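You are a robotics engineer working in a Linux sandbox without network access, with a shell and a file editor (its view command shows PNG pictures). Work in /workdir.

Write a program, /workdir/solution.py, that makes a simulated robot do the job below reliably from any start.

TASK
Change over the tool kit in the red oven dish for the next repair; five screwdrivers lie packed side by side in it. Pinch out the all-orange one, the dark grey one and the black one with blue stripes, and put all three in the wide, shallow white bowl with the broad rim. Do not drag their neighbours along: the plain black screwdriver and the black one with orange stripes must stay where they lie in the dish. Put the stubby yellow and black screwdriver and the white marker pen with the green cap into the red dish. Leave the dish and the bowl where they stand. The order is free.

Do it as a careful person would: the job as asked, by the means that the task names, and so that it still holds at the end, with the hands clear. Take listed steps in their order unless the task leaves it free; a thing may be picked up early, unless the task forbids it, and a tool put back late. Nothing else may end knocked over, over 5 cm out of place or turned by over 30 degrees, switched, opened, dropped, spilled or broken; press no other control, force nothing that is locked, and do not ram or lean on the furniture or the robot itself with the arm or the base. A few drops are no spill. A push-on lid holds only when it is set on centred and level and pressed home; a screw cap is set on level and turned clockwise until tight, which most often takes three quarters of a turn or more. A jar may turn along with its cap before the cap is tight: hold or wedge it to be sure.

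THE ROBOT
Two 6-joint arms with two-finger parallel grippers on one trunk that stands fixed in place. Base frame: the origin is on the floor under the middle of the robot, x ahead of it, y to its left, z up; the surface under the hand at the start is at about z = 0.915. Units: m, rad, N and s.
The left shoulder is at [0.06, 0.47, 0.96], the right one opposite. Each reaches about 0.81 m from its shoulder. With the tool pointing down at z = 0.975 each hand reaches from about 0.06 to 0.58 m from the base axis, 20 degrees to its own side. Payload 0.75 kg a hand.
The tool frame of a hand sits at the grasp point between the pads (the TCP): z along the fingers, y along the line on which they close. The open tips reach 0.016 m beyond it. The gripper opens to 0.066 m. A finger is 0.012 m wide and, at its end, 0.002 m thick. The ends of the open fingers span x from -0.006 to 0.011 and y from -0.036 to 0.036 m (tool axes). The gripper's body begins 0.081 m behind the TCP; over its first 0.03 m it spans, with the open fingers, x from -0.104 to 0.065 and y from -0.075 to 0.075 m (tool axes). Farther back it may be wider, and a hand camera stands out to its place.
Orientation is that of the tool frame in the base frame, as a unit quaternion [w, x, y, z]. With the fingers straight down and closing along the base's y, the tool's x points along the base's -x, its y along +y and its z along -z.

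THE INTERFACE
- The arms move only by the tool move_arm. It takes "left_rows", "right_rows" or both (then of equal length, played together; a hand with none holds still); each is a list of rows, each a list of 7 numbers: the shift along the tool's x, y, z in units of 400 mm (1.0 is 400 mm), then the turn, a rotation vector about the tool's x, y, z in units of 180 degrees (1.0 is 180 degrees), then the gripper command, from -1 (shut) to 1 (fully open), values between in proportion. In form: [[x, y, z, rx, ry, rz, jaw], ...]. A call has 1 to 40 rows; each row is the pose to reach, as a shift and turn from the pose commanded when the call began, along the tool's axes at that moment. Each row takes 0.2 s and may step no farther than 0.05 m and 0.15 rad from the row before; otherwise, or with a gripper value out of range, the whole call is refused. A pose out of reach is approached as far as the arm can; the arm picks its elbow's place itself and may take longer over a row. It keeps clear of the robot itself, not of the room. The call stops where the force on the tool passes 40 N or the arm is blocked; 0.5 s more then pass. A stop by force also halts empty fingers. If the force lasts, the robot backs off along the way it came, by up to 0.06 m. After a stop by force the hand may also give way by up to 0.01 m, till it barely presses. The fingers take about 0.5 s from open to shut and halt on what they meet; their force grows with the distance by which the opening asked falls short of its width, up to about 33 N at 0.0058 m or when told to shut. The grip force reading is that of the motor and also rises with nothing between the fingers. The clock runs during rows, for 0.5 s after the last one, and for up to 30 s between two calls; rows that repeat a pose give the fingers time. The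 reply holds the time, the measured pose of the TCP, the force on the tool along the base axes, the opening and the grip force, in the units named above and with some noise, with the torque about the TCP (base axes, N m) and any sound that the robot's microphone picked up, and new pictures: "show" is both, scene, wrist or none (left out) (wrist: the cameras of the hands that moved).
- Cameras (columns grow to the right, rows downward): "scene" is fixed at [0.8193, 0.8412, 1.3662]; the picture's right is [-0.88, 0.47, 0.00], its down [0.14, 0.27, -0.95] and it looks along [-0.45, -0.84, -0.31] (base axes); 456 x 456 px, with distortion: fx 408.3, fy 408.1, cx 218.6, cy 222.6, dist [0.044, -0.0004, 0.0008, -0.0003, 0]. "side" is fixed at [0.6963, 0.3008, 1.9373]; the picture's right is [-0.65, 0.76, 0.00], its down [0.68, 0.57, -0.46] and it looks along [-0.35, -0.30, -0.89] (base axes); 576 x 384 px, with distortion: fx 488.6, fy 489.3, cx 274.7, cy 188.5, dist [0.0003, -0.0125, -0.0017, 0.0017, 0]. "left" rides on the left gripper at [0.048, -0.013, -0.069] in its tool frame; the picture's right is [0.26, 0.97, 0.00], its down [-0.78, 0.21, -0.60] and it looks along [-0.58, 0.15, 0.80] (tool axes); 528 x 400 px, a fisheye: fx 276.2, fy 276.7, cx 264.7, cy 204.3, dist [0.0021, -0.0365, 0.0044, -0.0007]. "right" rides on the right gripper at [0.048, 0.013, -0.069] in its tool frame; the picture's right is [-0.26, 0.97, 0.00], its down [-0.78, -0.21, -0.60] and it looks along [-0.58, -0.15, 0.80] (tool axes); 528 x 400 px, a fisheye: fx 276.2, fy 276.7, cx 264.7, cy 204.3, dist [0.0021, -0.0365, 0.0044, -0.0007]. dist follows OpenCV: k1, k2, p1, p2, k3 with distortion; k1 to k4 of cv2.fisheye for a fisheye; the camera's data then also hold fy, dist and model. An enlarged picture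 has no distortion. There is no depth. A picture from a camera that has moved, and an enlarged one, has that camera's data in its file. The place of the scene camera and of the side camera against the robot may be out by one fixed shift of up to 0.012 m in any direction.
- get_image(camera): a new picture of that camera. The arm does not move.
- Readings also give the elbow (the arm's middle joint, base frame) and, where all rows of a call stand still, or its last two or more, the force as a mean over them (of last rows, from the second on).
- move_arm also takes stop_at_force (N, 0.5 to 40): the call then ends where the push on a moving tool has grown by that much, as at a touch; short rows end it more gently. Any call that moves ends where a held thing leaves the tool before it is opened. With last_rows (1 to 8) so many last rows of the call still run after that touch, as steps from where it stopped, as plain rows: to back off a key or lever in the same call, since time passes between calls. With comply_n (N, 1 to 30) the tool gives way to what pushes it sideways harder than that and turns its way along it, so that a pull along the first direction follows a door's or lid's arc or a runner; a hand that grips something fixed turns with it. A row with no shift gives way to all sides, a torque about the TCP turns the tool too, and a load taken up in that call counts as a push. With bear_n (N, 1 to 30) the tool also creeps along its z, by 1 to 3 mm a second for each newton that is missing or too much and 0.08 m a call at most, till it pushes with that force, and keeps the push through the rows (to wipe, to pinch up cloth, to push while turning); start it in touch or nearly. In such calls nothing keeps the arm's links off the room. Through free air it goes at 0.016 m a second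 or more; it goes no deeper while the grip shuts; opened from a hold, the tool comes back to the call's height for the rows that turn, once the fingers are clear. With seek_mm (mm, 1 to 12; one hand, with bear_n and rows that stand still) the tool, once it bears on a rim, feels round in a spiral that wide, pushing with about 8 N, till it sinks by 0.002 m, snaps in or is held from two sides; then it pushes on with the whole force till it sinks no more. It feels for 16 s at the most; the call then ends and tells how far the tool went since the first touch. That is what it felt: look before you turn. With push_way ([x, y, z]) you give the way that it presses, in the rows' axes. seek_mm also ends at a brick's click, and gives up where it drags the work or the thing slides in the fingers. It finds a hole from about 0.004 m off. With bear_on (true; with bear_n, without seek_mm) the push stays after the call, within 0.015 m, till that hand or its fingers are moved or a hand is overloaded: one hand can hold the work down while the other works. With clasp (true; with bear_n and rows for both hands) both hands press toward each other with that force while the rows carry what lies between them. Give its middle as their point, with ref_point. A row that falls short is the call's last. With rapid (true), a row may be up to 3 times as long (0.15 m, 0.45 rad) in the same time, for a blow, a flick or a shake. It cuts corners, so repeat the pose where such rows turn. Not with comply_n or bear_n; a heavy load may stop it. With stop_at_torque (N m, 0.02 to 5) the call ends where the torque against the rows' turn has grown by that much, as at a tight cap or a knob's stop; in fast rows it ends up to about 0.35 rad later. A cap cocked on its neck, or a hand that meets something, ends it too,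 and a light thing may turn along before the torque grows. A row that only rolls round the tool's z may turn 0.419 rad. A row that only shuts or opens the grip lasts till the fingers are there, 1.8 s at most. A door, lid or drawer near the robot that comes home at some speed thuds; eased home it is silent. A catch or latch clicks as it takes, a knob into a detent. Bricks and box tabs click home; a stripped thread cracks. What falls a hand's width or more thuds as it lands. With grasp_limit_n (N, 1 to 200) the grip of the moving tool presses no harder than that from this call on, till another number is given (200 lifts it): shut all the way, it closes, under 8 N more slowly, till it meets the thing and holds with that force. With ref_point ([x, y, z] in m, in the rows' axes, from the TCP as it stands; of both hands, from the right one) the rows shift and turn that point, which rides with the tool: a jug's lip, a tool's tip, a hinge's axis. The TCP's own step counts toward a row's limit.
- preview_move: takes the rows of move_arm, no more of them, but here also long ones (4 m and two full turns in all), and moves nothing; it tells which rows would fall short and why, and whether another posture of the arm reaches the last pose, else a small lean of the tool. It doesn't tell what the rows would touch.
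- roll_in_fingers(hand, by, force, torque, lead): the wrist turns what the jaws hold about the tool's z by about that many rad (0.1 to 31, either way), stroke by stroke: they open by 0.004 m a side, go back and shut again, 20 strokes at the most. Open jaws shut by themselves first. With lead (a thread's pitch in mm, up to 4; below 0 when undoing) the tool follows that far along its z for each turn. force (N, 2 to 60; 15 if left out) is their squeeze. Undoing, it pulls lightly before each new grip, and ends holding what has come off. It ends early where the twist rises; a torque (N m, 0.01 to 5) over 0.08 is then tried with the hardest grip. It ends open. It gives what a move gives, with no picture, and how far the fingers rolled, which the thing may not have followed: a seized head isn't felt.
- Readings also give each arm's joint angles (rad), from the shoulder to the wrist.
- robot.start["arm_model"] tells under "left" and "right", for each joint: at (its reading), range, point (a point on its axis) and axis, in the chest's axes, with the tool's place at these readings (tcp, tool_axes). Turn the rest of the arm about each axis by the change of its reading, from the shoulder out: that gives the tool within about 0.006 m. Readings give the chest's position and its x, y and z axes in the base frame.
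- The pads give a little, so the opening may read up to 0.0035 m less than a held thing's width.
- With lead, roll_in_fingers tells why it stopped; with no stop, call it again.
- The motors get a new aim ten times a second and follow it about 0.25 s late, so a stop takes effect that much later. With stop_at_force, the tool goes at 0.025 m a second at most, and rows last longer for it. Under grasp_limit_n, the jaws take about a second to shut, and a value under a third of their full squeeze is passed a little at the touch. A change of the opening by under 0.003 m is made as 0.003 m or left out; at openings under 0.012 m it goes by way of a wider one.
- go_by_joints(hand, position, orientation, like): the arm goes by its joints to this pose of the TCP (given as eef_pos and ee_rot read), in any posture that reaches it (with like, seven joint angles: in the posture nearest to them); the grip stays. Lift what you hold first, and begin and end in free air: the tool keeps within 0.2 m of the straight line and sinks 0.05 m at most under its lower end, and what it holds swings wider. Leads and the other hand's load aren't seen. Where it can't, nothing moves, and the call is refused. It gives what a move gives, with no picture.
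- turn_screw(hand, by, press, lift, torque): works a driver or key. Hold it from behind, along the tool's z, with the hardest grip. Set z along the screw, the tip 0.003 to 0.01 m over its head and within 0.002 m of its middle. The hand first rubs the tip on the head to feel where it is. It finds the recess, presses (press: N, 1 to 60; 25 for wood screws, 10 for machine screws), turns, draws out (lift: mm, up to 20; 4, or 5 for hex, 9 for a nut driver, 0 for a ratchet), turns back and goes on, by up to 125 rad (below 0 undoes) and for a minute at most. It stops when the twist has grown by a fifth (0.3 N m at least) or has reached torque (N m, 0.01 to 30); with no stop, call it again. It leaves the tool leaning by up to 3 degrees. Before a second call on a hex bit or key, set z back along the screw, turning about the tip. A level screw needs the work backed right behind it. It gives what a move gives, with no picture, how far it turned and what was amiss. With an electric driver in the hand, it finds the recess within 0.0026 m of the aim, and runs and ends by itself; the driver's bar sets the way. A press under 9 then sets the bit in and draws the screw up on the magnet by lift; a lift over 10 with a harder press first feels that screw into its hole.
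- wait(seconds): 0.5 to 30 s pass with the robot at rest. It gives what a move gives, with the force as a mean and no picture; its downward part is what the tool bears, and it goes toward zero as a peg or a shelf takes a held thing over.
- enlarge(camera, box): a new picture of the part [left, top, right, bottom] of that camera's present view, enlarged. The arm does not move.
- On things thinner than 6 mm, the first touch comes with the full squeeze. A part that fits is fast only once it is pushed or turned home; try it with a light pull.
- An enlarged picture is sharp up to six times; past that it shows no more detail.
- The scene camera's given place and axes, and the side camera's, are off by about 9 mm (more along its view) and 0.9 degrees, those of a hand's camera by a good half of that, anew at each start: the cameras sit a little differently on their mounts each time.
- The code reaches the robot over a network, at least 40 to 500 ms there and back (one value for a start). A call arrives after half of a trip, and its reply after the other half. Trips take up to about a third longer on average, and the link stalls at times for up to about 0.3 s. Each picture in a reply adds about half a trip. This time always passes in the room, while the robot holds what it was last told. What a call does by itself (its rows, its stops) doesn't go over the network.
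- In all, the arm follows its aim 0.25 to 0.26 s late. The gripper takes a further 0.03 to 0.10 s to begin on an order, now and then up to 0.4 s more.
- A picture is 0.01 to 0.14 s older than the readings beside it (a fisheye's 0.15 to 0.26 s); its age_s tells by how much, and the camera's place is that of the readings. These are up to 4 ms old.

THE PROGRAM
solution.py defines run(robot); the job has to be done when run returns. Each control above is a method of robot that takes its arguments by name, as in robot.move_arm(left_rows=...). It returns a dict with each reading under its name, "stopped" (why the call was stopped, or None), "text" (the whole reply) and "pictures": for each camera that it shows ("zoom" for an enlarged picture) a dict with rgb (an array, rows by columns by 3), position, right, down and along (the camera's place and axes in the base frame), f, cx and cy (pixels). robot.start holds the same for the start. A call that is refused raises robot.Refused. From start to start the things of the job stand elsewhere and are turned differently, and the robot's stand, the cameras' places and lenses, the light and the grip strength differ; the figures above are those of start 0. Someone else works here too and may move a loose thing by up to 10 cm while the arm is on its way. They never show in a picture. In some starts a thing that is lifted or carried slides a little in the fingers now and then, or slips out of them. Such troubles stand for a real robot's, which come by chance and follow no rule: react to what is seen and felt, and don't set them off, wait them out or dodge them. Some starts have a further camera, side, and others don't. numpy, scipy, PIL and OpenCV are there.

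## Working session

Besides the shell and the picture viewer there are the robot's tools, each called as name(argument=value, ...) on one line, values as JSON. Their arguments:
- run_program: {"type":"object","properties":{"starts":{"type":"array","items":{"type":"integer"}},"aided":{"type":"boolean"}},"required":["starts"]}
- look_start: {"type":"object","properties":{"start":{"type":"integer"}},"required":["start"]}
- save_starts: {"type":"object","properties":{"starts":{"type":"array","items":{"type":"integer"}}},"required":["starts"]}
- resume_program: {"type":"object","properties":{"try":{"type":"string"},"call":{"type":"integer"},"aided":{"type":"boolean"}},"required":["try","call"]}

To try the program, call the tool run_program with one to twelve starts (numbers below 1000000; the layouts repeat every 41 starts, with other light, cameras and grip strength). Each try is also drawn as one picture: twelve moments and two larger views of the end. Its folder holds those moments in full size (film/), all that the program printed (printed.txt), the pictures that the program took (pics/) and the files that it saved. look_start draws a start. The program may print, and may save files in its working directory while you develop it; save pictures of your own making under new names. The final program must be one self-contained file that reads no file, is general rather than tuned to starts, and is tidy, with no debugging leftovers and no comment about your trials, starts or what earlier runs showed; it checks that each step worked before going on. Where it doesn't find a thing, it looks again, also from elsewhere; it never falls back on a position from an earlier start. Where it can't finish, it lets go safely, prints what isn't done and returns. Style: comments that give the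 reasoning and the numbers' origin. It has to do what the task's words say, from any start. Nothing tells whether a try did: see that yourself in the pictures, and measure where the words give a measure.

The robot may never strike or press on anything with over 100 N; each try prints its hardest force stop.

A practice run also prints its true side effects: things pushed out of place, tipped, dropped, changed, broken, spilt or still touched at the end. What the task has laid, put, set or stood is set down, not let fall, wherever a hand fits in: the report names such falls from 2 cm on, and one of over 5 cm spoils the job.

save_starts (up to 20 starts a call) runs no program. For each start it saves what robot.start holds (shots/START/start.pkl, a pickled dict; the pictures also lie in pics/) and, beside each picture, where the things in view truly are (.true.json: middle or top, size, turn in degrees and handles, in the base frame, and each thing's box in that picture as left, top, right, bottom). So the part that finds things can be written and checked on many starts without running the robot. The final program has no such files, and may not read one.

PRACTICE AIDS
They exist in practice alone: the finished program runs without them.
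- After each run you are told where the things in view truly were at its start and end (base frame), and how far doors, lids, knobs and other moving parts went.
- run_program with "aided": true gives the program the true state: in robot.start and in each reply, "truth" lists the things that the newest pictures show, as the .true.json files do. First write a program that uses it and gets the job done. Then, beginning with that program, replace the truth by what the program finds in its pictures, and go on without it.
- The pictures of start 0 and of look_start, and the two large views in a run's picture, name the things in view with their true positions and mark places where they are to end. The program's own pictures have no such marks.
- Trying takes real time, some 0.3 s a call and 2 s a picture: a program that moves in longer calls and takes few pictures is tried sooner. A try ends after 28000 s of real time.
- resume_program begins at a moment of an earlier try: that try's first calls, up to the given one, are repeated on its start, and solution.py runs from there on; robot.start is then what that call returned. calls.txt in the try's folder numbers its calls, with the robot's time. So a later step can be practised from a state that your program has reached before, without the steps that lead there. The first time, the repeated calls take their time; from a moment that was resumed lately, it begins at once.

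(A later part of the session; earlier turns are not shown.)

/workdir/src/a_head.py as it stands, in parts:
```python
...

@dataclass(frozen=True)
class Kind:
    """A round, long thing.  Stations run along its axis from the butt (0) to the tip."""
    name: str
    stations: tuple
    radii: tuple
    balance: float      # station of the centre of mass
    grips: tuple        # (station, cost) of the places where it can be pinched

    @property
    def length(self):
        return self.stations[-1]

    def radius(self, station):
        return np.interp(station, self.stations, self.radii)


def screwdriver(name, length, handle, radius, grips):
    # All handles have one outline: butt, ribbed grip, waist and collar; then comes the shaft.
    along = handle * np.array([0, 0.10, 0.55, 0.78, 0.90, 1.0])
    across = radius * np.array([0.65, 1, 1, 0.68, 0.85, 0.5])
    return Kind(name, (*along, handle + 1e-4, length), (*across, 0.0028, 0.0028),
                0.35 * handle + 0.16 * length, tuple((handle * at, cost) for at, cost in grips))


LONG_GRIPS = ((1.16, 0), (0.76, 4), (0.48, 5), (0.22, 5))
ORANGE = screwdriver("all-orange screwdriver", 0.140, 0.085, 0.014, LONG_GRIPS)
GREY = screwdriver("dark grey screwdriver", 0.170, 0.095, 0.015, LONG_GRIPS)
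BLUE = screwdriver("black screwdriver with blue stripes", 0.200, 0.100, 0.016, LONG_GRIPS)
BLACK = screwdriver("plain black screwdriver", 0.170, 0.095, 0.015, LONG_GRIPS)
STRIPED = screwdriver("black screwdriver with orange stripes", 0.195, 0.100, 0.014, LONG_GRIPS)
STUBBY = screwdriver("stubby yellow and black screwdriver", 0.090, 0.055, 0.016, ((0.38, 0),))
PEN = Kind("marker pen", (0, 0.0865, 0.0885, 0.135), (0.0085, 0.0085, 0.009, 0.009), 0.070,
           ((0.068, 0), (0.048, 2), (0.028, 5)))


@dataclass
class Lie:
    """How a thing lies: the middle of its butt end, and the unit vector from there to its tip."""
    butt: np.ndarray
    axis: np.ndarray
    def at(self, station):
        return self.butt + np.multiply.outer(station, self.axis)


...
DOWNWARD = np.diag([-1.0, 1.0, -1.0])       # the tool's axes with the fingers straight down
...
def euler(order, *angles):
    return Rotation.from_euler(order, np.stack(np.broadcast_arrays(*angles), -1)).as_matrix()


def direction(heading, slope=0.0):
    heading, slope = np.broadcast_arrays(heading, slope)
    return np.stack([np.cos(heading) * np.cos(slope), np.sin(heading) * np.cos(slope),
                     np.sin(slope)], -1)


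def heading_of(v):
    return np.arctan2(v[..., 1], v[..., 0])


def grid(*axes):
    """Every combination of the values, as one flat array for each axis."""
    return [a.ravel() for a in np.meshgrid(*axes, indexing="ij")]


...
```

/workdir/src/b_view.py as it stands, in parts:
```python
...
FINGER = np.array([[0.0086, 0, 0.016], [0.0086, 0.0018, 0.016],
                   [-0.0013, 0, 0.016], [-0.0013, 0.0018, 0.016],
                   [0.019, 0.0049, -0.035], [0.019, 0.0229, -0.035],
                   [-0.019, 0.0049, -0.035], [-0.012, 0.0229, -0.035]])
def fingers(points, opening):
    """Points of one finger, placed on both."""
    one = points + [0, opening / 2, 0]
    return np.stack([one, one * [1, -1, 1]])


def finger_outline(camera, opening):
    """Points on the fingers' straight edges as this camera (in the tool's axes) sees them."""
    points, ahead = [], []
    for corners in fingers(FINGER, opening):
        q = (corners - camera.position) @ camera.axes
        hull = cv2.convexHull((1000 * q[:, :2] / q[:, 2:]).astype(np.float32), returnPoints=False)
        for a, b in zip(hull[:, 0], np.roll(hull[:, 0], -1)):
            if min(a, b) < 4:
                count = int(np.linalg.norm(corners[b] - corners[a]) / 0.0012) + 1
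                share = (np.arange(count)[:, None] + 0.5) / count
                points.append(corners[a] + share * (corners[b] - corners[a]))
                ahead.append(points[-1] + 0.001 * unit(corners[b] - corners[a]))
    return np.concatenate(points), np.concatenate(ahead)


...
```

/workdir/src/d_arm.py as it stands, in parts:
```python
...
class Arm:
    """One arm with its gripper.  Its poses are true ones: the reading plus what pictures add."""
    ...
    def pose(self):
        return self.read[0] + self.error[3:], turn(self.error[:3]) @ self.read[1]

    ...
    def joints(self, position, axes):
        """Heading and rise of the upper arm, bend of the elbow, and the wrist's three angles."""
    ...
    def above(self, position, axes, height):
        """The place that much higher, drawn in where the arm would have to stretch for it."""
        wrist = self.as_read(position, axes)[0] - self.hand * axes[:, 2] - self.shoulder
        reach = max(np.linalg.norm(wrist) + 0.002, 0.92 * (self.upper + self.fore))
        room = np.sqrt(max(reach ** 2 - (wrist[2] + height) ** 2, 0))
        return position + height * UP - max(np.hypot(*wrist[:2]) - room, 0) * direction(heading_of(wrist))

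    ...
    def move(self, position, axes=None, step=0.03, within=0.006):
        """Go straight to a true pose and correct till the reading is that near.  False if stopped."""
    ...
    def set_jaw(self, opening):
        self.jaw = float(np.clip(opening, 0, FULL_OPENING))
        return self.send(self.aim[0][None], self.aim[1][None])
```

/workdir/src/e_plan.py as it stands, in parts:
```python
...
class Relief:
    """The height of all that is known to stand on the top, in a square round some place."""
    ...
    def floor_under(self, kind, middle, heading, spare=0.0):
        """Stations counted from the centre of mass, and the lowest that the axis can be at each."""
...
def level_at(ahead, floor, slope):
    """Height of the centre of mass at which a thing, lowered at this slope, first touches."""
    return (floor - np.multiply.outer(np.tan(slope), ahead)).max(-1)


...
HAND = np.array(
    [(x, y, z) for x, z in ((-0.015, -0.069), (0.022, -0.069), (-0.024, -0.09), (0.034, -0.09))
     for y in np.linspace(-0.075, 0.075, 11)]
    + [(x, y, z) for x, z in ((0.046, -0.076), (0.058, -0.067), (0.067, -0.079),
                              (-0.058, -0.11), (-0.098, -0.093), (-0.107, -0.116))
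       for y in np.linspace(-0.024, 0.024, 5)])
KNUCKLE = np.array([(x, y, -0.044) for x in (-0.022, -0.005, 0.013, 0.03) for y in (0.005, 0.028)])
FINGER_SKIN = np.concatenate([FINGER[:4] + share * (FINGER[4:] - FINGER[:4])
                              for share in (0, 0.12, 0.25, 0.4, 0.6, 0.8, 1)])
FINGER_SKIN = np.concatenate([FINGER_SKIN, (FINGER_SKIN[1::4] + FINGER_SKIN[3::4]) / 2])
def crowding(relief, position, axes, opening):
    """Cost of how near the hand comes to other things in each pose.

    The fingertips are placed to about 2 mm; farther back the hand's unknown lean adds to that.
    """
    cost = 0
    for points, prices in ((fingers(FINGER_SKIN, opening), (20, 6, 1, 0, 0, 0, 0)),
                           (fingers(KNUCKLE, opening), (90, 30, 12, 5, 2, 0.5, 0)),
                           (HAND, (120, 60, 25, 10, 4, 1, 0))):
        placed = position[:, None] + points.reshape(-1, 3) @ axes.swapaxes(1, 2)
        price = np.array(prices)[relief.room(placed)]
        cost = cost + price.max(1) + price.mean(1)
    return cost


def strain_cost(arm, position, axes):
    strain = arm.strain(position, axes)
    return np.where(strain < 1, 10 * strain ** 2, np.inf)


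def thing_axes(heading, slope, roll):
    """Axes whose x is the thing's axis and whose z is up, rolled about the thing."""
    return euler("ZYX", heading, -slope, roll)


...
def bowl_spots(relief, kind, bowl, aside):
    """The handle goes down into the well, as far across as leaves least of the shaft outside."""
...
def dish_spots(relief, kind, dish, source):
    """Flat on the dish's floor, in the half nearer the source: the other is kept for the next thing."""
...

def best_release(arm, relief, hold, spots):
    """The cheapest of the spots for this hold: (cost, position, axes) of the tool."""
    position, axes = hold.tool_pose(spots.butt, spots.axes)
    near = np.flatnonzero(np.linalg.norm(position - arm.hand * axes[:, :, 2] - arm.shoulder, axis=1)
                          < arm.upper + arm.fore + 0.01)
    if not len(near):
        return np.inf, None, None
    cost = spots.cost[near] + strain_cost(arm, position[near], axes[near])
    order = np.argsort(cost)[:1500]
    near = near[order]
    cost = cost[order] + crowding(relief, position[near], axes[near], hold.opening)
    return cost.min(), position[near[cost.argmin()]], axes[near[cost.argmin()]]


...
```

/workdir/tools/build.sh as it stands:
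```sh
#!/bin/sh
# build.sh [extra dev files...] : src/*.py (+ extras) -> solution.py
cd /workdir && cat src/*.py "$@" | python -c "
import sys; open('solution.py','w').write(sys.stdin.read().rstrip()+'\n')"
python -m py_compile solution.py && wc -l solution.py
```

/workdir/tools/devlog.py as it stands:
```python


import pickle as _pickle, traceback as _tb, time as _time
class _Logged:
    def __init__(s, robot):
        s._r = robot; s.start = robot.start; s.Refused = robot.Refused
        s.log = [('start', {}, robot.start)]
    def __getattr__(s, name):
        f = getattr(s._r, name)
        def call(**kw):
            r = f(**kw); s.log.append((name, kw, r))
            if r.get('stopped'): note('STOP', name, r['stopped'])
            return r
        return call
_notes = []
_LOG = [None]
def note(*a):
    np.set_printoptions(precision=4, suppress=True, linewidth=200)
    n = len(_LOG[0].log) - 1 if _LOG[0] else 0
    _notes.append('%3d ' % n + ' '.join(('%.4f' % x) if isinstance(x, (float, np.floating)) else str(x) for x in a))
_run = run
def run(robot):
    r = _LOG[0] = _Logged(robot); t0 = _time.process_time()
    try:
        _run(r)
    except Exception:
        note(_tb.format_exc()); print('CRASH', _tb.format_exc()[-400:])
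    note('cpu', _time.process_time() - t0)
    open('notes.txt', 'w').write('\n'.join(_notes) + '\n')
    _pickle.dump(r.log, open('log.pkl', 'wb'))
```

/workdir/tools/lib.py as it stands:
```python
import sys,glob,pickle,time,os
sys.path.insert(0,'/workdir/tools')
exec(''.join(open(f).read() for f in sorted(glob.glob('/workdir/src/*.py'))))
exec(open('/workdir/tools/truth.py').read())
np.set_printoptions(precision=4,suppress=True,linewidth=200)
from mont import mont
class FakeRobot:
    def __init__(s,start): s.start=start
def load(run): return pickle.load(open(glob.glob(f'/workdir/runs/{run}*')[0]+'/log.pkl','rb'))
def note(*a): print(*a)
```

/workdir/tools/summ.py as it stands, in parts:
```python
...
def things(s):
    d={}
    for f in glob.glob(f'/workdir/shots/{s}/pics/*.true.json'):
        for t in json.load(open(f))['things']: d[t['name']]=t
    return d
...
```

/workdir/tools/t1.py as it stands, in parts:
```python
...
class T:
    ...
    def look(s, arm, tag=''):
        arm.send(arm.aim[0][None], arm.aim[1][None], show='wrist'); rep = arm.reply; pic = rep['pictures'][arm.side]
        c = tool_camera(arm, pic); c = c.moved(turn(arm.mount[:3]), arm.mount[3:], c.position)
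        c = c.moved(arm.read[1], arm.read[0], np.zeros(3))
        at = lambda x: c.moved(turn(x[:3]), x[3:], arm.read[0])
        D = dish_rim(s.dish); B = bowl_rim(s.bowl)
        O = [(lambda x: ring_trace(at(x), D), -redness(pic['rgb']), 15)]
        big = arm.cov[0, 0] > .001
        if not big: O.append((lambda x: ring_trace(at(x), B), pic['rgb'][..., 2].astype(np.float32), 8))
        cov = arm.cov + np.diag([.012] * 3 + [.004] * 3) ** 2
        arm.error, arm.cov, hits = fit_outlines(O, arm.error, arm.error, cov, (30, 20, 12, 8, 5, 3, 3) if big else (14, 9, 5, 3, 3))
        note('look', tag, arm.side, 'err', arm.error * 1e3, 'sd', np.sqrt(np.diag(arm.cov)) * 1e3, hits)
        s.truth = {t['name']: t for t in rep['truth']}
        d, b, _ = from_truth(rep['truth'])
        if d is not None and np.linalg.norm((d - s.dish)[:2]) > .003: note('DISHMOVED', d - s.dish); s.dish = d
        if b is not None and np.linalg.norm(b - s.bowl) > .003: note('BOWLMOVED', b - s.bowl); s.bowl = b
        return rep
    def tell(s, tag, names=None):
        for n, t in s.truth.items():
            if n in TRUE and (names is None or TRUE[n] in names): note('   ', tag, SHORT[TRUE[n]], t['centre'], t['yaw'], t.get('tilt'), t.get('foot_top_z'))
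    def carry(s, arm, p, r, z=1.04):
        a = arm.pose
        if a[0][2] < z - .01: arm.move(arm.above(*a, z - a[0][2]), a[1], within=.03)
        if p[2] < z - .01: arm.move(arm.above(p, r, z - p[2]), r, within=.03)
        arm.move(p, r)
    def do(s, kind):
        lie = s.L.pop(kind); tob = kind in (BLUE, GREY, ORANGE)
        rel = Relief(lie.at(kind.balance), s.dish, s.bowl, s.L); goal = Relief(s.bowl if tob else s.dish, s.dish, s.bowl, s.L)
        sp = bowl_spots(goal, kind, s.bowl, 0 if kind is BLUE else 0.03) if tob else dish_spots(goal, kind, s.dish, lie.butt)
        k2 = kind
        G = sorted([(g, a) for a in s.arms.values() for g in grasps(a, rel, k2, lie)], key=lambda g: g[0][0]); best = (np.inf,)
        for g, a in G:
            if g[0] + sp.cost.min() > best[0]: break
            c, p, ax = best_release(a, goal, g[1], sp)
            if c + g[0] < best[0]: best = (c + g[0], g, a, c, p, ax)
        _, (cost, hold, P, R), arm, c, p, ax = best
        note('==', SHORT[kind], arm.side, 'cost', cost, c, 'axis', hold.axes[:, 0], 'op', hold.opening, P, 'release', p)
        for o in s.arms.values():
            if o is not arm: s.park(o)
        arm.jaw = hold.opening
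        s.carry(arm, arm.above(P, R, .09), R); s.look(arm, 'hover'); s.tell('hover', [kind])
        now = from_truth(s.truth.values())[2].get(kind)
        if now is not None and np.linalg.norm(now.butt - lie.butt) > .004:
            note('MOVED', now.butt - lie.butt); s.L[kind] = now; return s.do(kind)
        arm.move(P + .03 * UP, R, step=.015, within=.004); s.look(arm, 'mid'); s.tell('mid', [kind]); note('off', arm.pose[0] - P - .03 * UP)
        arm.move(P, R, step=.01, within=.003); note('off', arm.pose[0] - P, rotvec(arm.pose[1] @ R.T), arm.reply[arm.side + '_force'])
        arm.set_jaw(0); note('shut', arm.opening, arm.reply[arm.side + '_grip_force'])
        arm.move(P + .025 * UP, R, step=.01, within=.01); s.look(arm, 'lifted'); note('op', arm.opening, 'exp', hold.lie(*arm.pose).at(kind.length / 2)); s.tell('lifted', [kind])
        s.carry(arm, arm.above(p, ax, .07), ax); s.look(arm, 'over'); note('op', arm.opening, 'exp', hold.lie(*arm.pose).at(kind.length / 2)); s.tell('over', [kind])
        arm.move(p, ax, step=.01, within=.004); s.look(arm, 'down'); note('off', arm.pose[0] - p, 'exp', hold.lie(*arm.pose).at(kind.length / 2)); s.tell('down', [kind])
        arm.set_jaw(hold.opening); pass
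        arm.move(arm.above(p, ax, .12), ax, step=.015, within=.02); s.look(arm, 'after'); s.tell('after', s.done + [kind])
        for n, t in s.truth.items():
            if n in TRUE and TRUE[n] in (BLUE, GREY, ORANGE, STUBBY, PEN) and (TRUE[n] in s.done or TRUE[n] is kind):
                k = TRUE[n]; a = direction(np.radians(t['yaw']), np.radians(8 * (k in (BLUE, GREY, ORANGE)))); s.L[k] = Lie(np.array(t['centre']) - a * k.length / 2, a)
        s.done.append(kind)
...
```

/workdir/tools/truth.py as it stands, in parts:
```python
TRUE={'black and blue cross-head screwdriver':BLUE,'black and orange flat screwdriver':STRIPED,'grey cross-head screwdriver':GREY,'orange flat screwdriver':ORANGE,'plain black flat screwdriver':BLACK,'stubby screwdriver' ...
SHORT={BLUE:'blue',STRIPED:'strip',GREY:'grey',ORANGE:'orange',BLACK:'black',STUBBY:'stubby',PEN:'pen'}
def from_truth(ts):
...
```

View /workdir/view/a.png

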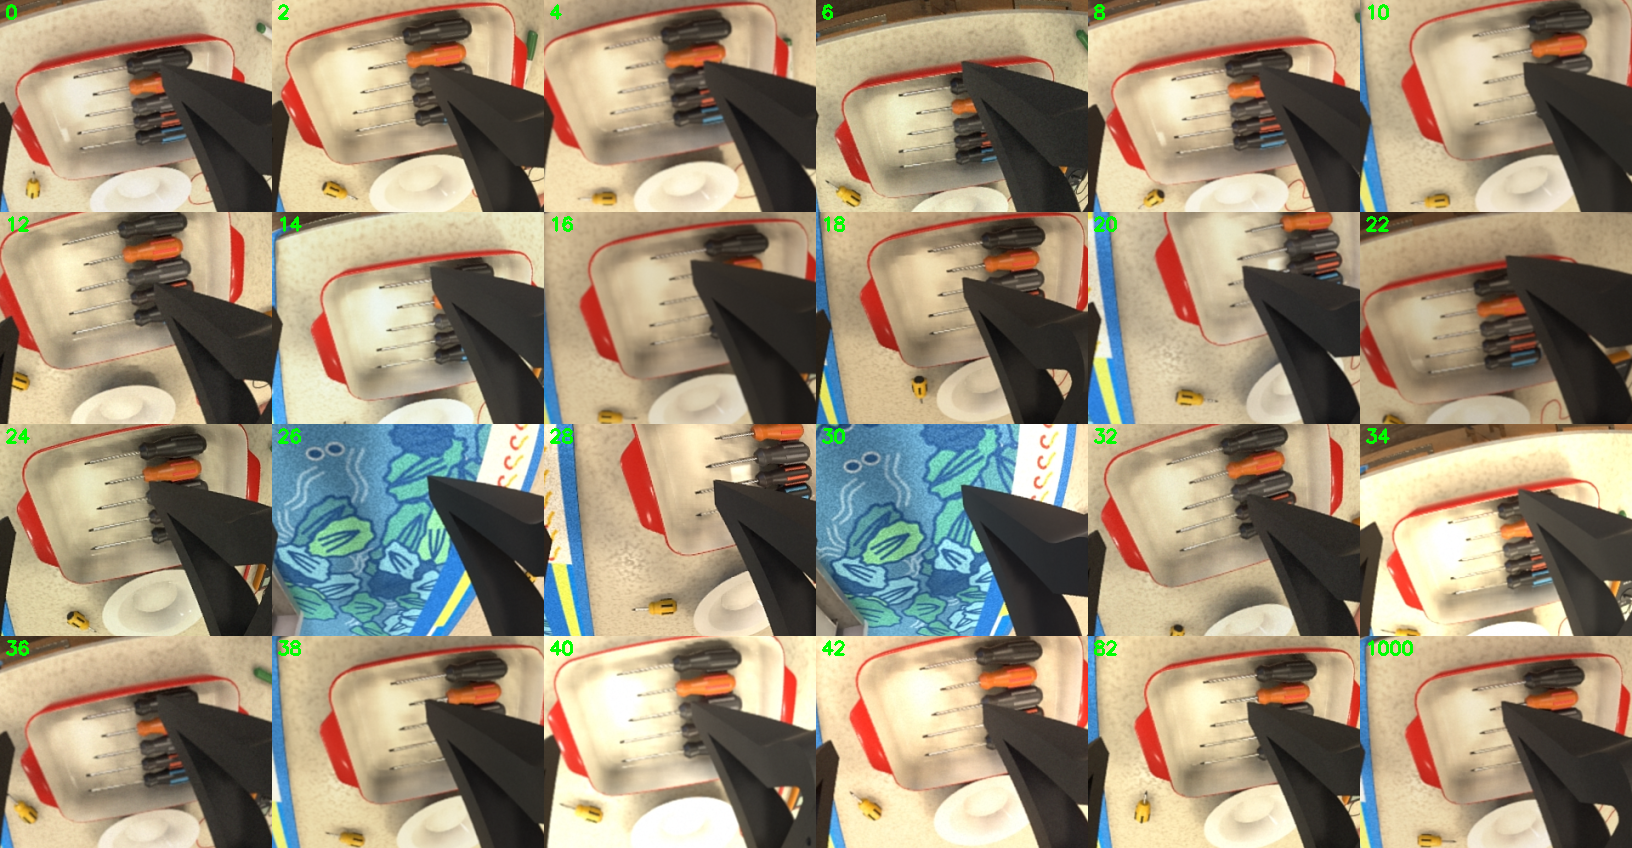

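```bash
cd /workdir && python - <<'E'
s=open('src/e_plan.py').read()
s=s.replace("10 * strain ** 2","6 * strain ** 2")
s=s.replace("(20, 6, 1, 0, 0, 0, 0)","(14, 5, 1, 0, 0, 0, 0)")
old=s[s.index("@dataclass\nclass Hold"):s.index("@dataclass\nclass Spots")]
new='''@dataclass
class Hold:
    """A thing in the fingers: its axes (see thing_axes) and its butt, in the tool's axes."""
    axes: np.ndarray
    butt: np.ndarray
    width: float        # of the thing between the pads

    def tool_pose(self, butt, axes):
        tool = axes @ self.axes.T
        return butt - tool @ self.butt, tool

    def lie(self, position, axes):
        return Lie(position + axes @ self.butt, axes @ self.axes[:, 0])

    def gap(self, kind, points):
        """Least distance from the thing's surface to these points (tool axes)."""
        q = (points.reshape(-1, 3) - self.butt) @ self.axes
        beyond = q[:, 0] - np.clip(q[:, 0], 0, kind.length)
        aside = np.hypot(q[:, 1], q[:, 2]) - kind.radius(q[:, 0])
        return np.where(beyond == 0, aside, np.hypot(beyond, np.maximum(aside, 0))).min()


def make_hold(kind, station, pitch, flipped, share):
    """The fingers lean toward the butt by pitch; the camera is over the tip unless flipped."""
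    tool = euler("YZ", pitch, np.pi * (not flipped)) @ DOWNWARD
    # At its full share the axis is pinched 10 mm above the fingertips, or as deep as leaves them
    # 2.5 mm over the floor.
    depth = min(0.010, (max(kind.radii) - 0.0025 - 0.005 * abs(np.sin(pitch))) / np.cos(pitch))
    pinch = np.array([0.0037, 0, 0.016 - share * depth])
    width = 2 * kind.radius(station + np.array([-0.009, 0, 0.009])).max()
    return Hold(tool.T, pinch - station * tool.T[:, 0], width)


'''
s=s.replace(old,new)
old=s[s.index("def best_release"):]
new='''@dataclass
class Move:
    """A pose of the tool at which it takes a thing or lets go of it, with the fingers this open."""
    cost: float
    position: np.ndarray = None
    axes: np.ndarray = None
    opening: float = None
    hold: Hold = None


def best_release(arm, relief, hold, spots):
    """The cheapest of the spots for this hold."""
    position, axes = hold.tool_pose(spots.butt, spots.axes)
    span = np.linalg.norm(position - arm.hand * axes[:, :, 2] - arm.shoulder, axis=1)
    near = np.flatnonzero(span < arm.upper + arm.fore + 0.01)
    if not len(near):
        return Move(np.inf)
    cost = spots.cost[near] + strain_cost(arm, position[near], axes[near])
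    order = np.argsort(cost)[:1500]
    near, opening = near[order], hold.width + 0.012
    cost = cost[order] + crowding(relief, position[near], axes[near], opening)
    best = near[cost.argmin()]
    return Move(cost.min(), position[best], axes[best], opening, hold)


def best_grasp(arm, relief, hold, lie):
    """The cheapest roll about the thing, and opening, with which to take it in this hold."""
    roll, spare = grid(np.radians(np.arange(-36, 37, 6)), [0.010, 0.006, 0.003, 0.001])
    position, axes = hold.tool_pose(
        lie.butt, thing_axes(heading_of(lie.axis), np.arcsin(lie.axis[2]), roll))
    opening = hold.width + 2 * spare
    cost = (np.interp(spare, [0.001, 0.003, 0.006, 0.010], [12, 6, 1.5, 0]) + 8 * roll ** 2
            + strain_cost(arm, position, axes))
    if np.isfinite(cost.min()):
        cost = cost + crowding(relief, position, axes, opening)
    best = cost.argmin()
    return Move(cost[best], position[best], axes[best], opening[best], hold)


def grasps(arm, relief, kind, lie):
    """The best grasp for each way to hold the thing."""
    for station, price in kind.grips:
        for pitch, flipped in zip(*grid(np.radians(np.arange(-45, 46, 5)), [False, True])):
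            options = []
            for share, shallow in ((1, 0), (0.6, 4)):
                hold = make_hold(kind, station, pitch, flipped, share)
                # Only the pads may touch the thing: not the camera, nor a finger's flank.
                if (hold.gap(kind, HAND) > 0.010
                        and hold.gap(kind, fingers(FINGER_SKIN, hold.width)) > -0.001):
                    options.append(best_grasp(arm, relief, hold, lie))
                    options[-1].cost += price + shallow + 3 * pitch ** 2
            if options:
                yield min(options, key=lambda move: move.cost)


def best_transfer(arms, source, kind, lie, goal, spots):
    """The arm, grasp and release that cost least together; source and goal are Reliefs."""
    best = (np.inf, None, None, None)
    if len(spots.cost):
        options = [(grasp, arm) for arm in arms for grasp in grasps(arm, source, kind, lie)]
        for grasp, arm in sorted(options, key=lambda option: option[0].cost):
            if grasp.cost + spots.cost.min() >= best[0]:
                break
            release = best_release(arm, goal, grasp.hold, spots)
            if grasp.cost + release.cost < best[0]:
                best = (grasp.cost + release.cost, arm, grasp, release)
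    return best
'''
s=s.replace(old,new)
s=s.replace('''    cost = 0
    for points, prices in ((fingers(FINGER_SKIN, opening), (14, 5, 1, 0, 0, 0, 0)),
                           (fingers(KNUCKLE, opening), (90, 30, 12, 5, 2, 0.5, 0)),
                           (HAND, (120, 60, 25, 10, 4, 1, 0))):
        placed = position[:, None] + points.reshape(-1, 3) @ axes.swapaxes(1, 2)
''','''    cost = 0
    for points, prices in ((fingers(FINGER_SKIN, opening), (14, 5, 1, 0, 0, 0, 0)),
                           (fingers(KNUCKLE, opening), (90, 30, 12, 5, 2, 0.5, 0)),
                           (HAND, (120, 60, 25, 10, 4, 1, 0))):
        placed = position[:, None] + points @ axes.swapaxes(1, 2)
''')
s=s.replace("(points.reshape(-1, 3) - self.butt)","(points - self.butt)")
open('src/e_plan.py','w').write(s)
s=open('src/b_view.py').read()
s=s.replace('''    """Points of one finger, placed on both."""
    one = points + [0, opening / 2, 0]
    return np.stack([one, one * [1, -1, 1]])''','''    """Points of one finger, placed on both; for several openings, one set for each."""
    one = points + np.multiply.outer(opening, [[0, 0.5, 0]])
    return np.concatenate([one, one * [1, -1, 1]], -2)''')
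s=s.replace("for corners in fingers(FINGER, opening):","for corners in np.split(fingers(FINGER, opening), 2):")
open('src/b_view.py','w').write(s)
s=open('src/a_head.py').read()
s=s.replace("0.016, ((0.38, 0),))","0.016,\n                     ((0.38, 0), (1.28, 4)))")
open('src/a_head.py','w').write(s)
s=open('tools/t1.py').read()
old=s[s.index("        k2 = kind"):s.index("        note('==',")]
s=s.replace(old,"""        _, arm, g, rl = best_transfer(s.arms.values(), rel, kind, lie, goal, sp)
        cost, hold, P, R, c, p, ax = g.cost, g.hold, g.position, g.axes, rl.cost, rl.position, rl.axes
""")
s=s.replace("'op', hold.opening","'op', g.opening").replace("arm.jaw = hold.opening","arm.jaw = g.opening").replace("arm.set_jaw(hold.opening)","arm.set_jaw(rl.opening)")
s=s.replace("s.carry(arm, arm.above(P, R, .09), R)","s.carry(arm, P + R @ [.014, 0, -.105], R)").replace("s.carry(arm, arm.above(p, ax, .07), ax)","s.carry(arm, p + ax @ [.014, 0, -.105], ax)")
s=s.replace("s.tell('mid', [kind]);","""s.tell('mid', [kind]); now = from_truth(s.truth.values())[2].get(kind)
        if now is not None and np.linalg.norm(now.butt - lie.butt) > .006:
            note('MOVEDLATE', now.butt - lie.butt); s.L[kind] = now; return s.do(kind)
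        pass;""")
s=s.replace("arm.move(p, ax, step=.01, within=.004);","arm.move(arm.above(p, ax, .035), ax, step=.015, within=.008); arm.move(p, ax, step=.01, within=.004);")
s=s.replace("arm.move(arm.above(p, ax, .12), ax, step=.015, within=.02);","arm.move(arm.above(p, ax, .05), ax, step=.015, within=.02); arm.move(p + ax @ [.02, 0, -.17], ax, within=.02);")
s=s.replace("else (14, 9, 5, 3, 3)","else (20, 14, 9, 5, 3, 3)").replace("np.diag([.012] * 3 + [.004] * 3)","np.diag([.016] * 3 + [.004] * 3)")
s=s.replace("    def tell(s,","""    def inhand(s, tag, arm, hold, kind):
        for n, t in s.truth.items():
            if TRUE.get(n) is kind:
                d = arm.pose[1].T @ (t['centre'] - hold.lie(*arm.pose).at(kind.length / 2))
                note('INHAND' + ('!!' if np.linalg.norm(d) > .008 else ''), tag, SHORT[kind], arm.opening, d, t['yaw'], t.get('tilt'))
    def tell(s,""")
for tag in ('lifted','over','down'): s=s.replace(f"s.tell('{tag}', [kind])",f"s.inhand('{tag}', arm, hold, kind)")
open('tools/t1.py','w').write(s)
E
cat > tools/plan_test.py <<'E'
exec(open('/workdir/tools/lib.py').read())
from summ import things
for s in map(int,sys.argv[1:]):
    r=FakeRobot(pickle.load(open(f'shots/{s}/start.pkl','rb'))); arms=[Arm(r,h) for h in ('left','right')]
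    dish,bowl,L=from_truth(things(s).values())
    for kind in (BLUE,GREY,ORANGE,STUBBY,PEN):
        t0=time.time(); lie=L.pop(kind); rel=Relief(lie.at(kind.balance),dish,bowl,L)
        tob=kind in (BLUE,GREY,ORANGE); goal=Relief(bowl if tob else dish,dish,bowl,L)
        sp=bowl_spots(goal,kind,bowl,0 if kind is BLUE else 0.03) if tob else dish_spots(goal,kind,dish,lie.butt)
        c,a,g,rl=best_transfer(arms,rel,kind,lie,goal,sp)
        if a is None: print(s,kind.name,'NONE'); continue
        h=g.hold; e=h.lie(rl.position,rl.axes); ref=np.r_[bowl if tob else dish[:2],0]
        a_,f_=goal.floor_under(kind,e.at(kind.balance)[None],heading_of(e.axis)[None]); sl=np.radians(np.arange(-24,25,1)); lv=np.array([level_at(a_,f_,x)[0] for x in sl]); sink=e.at(kind.balance)[2]-lv.min(); d=direction(heading_of(e.axis),sl[lv.argmin()]); L[kind]=Lie(np.r_[e.at(kind.balance)[:2],lv.min()]-kind.balance*d,d)
        print('%d %-6s %s g %.1f st %.3f ax %s op %.3f lean %d b %.2f| r %.1f lean %d b %.2f head %d slope %d com %s mid %.3f sink %.3f t %.1f'%(s,SHORT[kind],a.side[0],g.cost,-(h.butt@h.axes[:,0]),h.axes[::2,0].round(2),g.opening,np.degrees(np.arccos(-g.axes[2,2])),a.joints(g.position,g.axes)[2],rl.cost,np.degrees(np.arccos(-rl.axes[2,2])),a.joints(rl.position,rl.axes)[2],np.degrees(heading_of(e.axis)),np.degrees(np.arcsin(e.axis[2])),(e.at(kind.balance)-ref).round(3),np.linalg.norm((e.at(kind.length/2)-ref)[:2]),sink,time.time()-t0))
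E
python tools/plan_test.py 0 26 32 37 38; tools/build.sh tools/truth.py tools/t1.py tools/devlog.py
```

```text
0 blue   r g 2.0 st 0.115 ax [ 0.91 -0.42] op 0.026 lean 27 b 1.08| r 6.0 lean 34 b 0.46 head -100 slope 6 com [-0.011 -0.005  0.952] mid 0.041 sink 0.000 t 1.1
0 grey   r g 1.9 st 0.112 ax [ 0.71 -0.71] op 0.026 lean 45 b 1.44| r 8.4 lean 40 b 0.45 head -109 slope 13 com [ 0.025 -0.02   0.957] mid 0.046 sink 0.007 t 1.2
0 orange r g 1.4 st 0.097 ax [ 0.94 -0.34] op 0.026 lean 20 b 1.27| r 7.8 lean 34 b 0.57 head -99 slope 1 com [-0.038  0.015  0.958] mid 0.041 sink 0.000 t 1.2
0 stubby r g 0.2 st 0.026 ax [-0.97 -0.26] op 0.052 lean 15 b 0.81| r 0.4 lean 21 b 1.41 head -105 slope -6 com [-0.025 -0.05   0.936] mid 0.067 sink 0.000 t 0.6
0 pen    l g 1.6 st 0.060 ax [0.91 0.42] op 0.037 lean 24 b 1.46| r 1.5 lean 24 b 0.82 head -89 slope 0 com [-0.025  0.05   0.93 ] mid 0.058 sink 0.000 t 1.3
26 blue   l g 9.3 st 0.116 ax [ 0.94 -0.34] op 0.026 lean 35 b 0.54| r 12.4 lean 36 b 0.51 head 100 slope -1 com [-0.031  0.002  0.964] mid 0.050 sink 0.007 t 1.1
26 grey   l g 8.4 st 0.111 ax [ 0.91 -0.42] op 0.026 lean 30 b 0.50| r 15.6 lean 38 b 0.54 head 180 slope 0 com [-0.     0.04   0.973] mid 0.047 sink 0.005 t 1.2
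26 orange l g 1.3 st 0.103 ax [-0.98 -0.17] op 0.026 lean 9 b 0.74| r 25.0 lean 37 b 0.50 head -160 slope -12 com [-0.028  0.011  0.982] mid 0.044 sink 0.000 t 1.9
26 stubby r g 8.7 st 0.075 ax [-1.   -0.09] op 0.018 lean 24 b 0.65| r 0.5 lean 5 b 0.93 head -90 slope -1 com [-0.013 -0.07   0.937] mid 0.082 sink 0.000 t 0.7
26 pen    l g 1.2 st 0.063 ax [0.98 0.17] op 0.037 lean 9 b 1.63| r 1.5 lean 9 b 1.07 head 89 slope 0 com [-0.025  0.05   0.93 ] mid 0.054 sink 0.000 t 1.1
32 blue   r g 5.9 st 0.119 ax [ 0.82 -0.57] op 0.026 lean 38 b 1.61| r 5.4 lean 40 b 0.48 head 180 slope 6 com [-0.007  0.     0.951] mid 0.040 sink 0.000 t 1.1
32 grey   r g 1.9 st 0.112 ax [ 0.71 -0.71] op 0.026 lean 45 b 1.74| r 6.5 lean 42 b 0.61 head 170 slope 6 com [-0.006 -0.029  0.958] mid 0.039 sink 0.000 t 1.2
32 orange r g 4.5 st 0.100 ax [ 0.71 -0.71] op 0.018 lean 45 b 1.81| r 11.1 lean 44 b 0.45 head -170 slope 0 com [-0.009  0.039  0.959] mid 0.045 sink 0.006 t 1.1
32 stubby r g 2.4 st 0.014 ax [0.82 0.57] op 0.052 lean 35 b 0.76| r 0.4 lean 28 b 0.99 head -90 slope -6 com [-0.013 -0.05   0.936] mid 0.063 sink 0.000 t 0.5
32 pen    l g 1.6 st 0.060 ax [0.91 0.42] op 0.037 lean 25 b 1.82| r 1.7 lean 24 b 0.73 head -89 slope 0 com [-0.025  0.05   0.93 ] mid 0.058 sink 0.000 t 1.2
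37 blue   r g 2.0 st 0.115 ax [ 0.91 -0.42] op 0.026 lean 27 b 0.97| r 10.6 lean 37 b 0.46 head -120 slope 0 com [-0.021  0.004  0.961] mid 0.045 sink 0.007 t 1.0
37 grey   r g 1.9 st 0.112 ax [ 0.71 -0.71] op 0.026 lean 45 b 1.33| r 7.0 lean 40 b 0.48 head -130 slope 13 com [ 0.009 -0.021  0.952] mid 0.040 sink 0.004 t 1.1
37 orange r g 1.4 st 0.097 ax [ 0.94 -0.34] op 0.026 lean 20 b 1.22| r 8.4 lean 40 b 0.61 head -120 slope -8 com [-0.036  0.018  0.973] mid 0.045 sink 0.000 t 1.1
37 stubby r g 15.0 st 0.072 ax [ 0.87 -0.5 ] op 0.026 lean 41 b 0.43| r 0.6 lean 32 b 0.89 head 105 slope -1 com [-0.013 -0.07   0.937] mid 0.061 sink 0.000 t 0.6
37 pen    l g 2.2 st 0.059 ax [0.87 0.5 ] op 0.037 lean 29 b 0.70| r 4.1 lean 36 b 0.53 head -90 slope 5 com [-0.013  0.05   0.936] mid 0.054 sink 0.006 t 1.0
38 blue   r g 5.9 st 0.119 ax [ 0.82 -0.57] op 0.026 lean 38 b 1.28| r 4.6 lean 40 b 0.56 head 180 slope 6 com [-0.007 -0.     0.951] mid 0.040 sink 0.000 t 1.0
38 grey   r g 1.9 st 0.112 ax [ 0.71 -0.71] op 0.026 lean 45 b 1.44| r 7.0 lean 41 b 0.60 head 180 slope 3 com [-0.    -0.03   0.959] mid 0.039 sink 0.000 t 1.2
38 orange r g 4.5 st 0.100 ax [ 0.71 -0.71] op 0.018 lean 45 b 1.52| r 12.1 lean 40 b 0.39 head -170 slope 13 com [-0.019  0.037  0.954] mid 0.050 sink 0.004 t 1.2
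38 stubby r g 1.9 st 0.028 ax [-0.77 -0.64] op 0.052 lean 39 b 0.69| r 0.5 lean 40 b 1.62 head -90 slope -1 com [-0.025 -0.07   0.937] mid 0.085 sink 0.000 t 0.6
38 pen    l g 1.6 st 0.060 ax [0.91 0.42] op 0.037 lean 24 b 1.64| r 1.5 lean 24 b 0.82 head -89 slope 0 com [-0.025  0.05   0.93 ] mid 0.058 sink 0.000 t 1.2
777 solution.py
```

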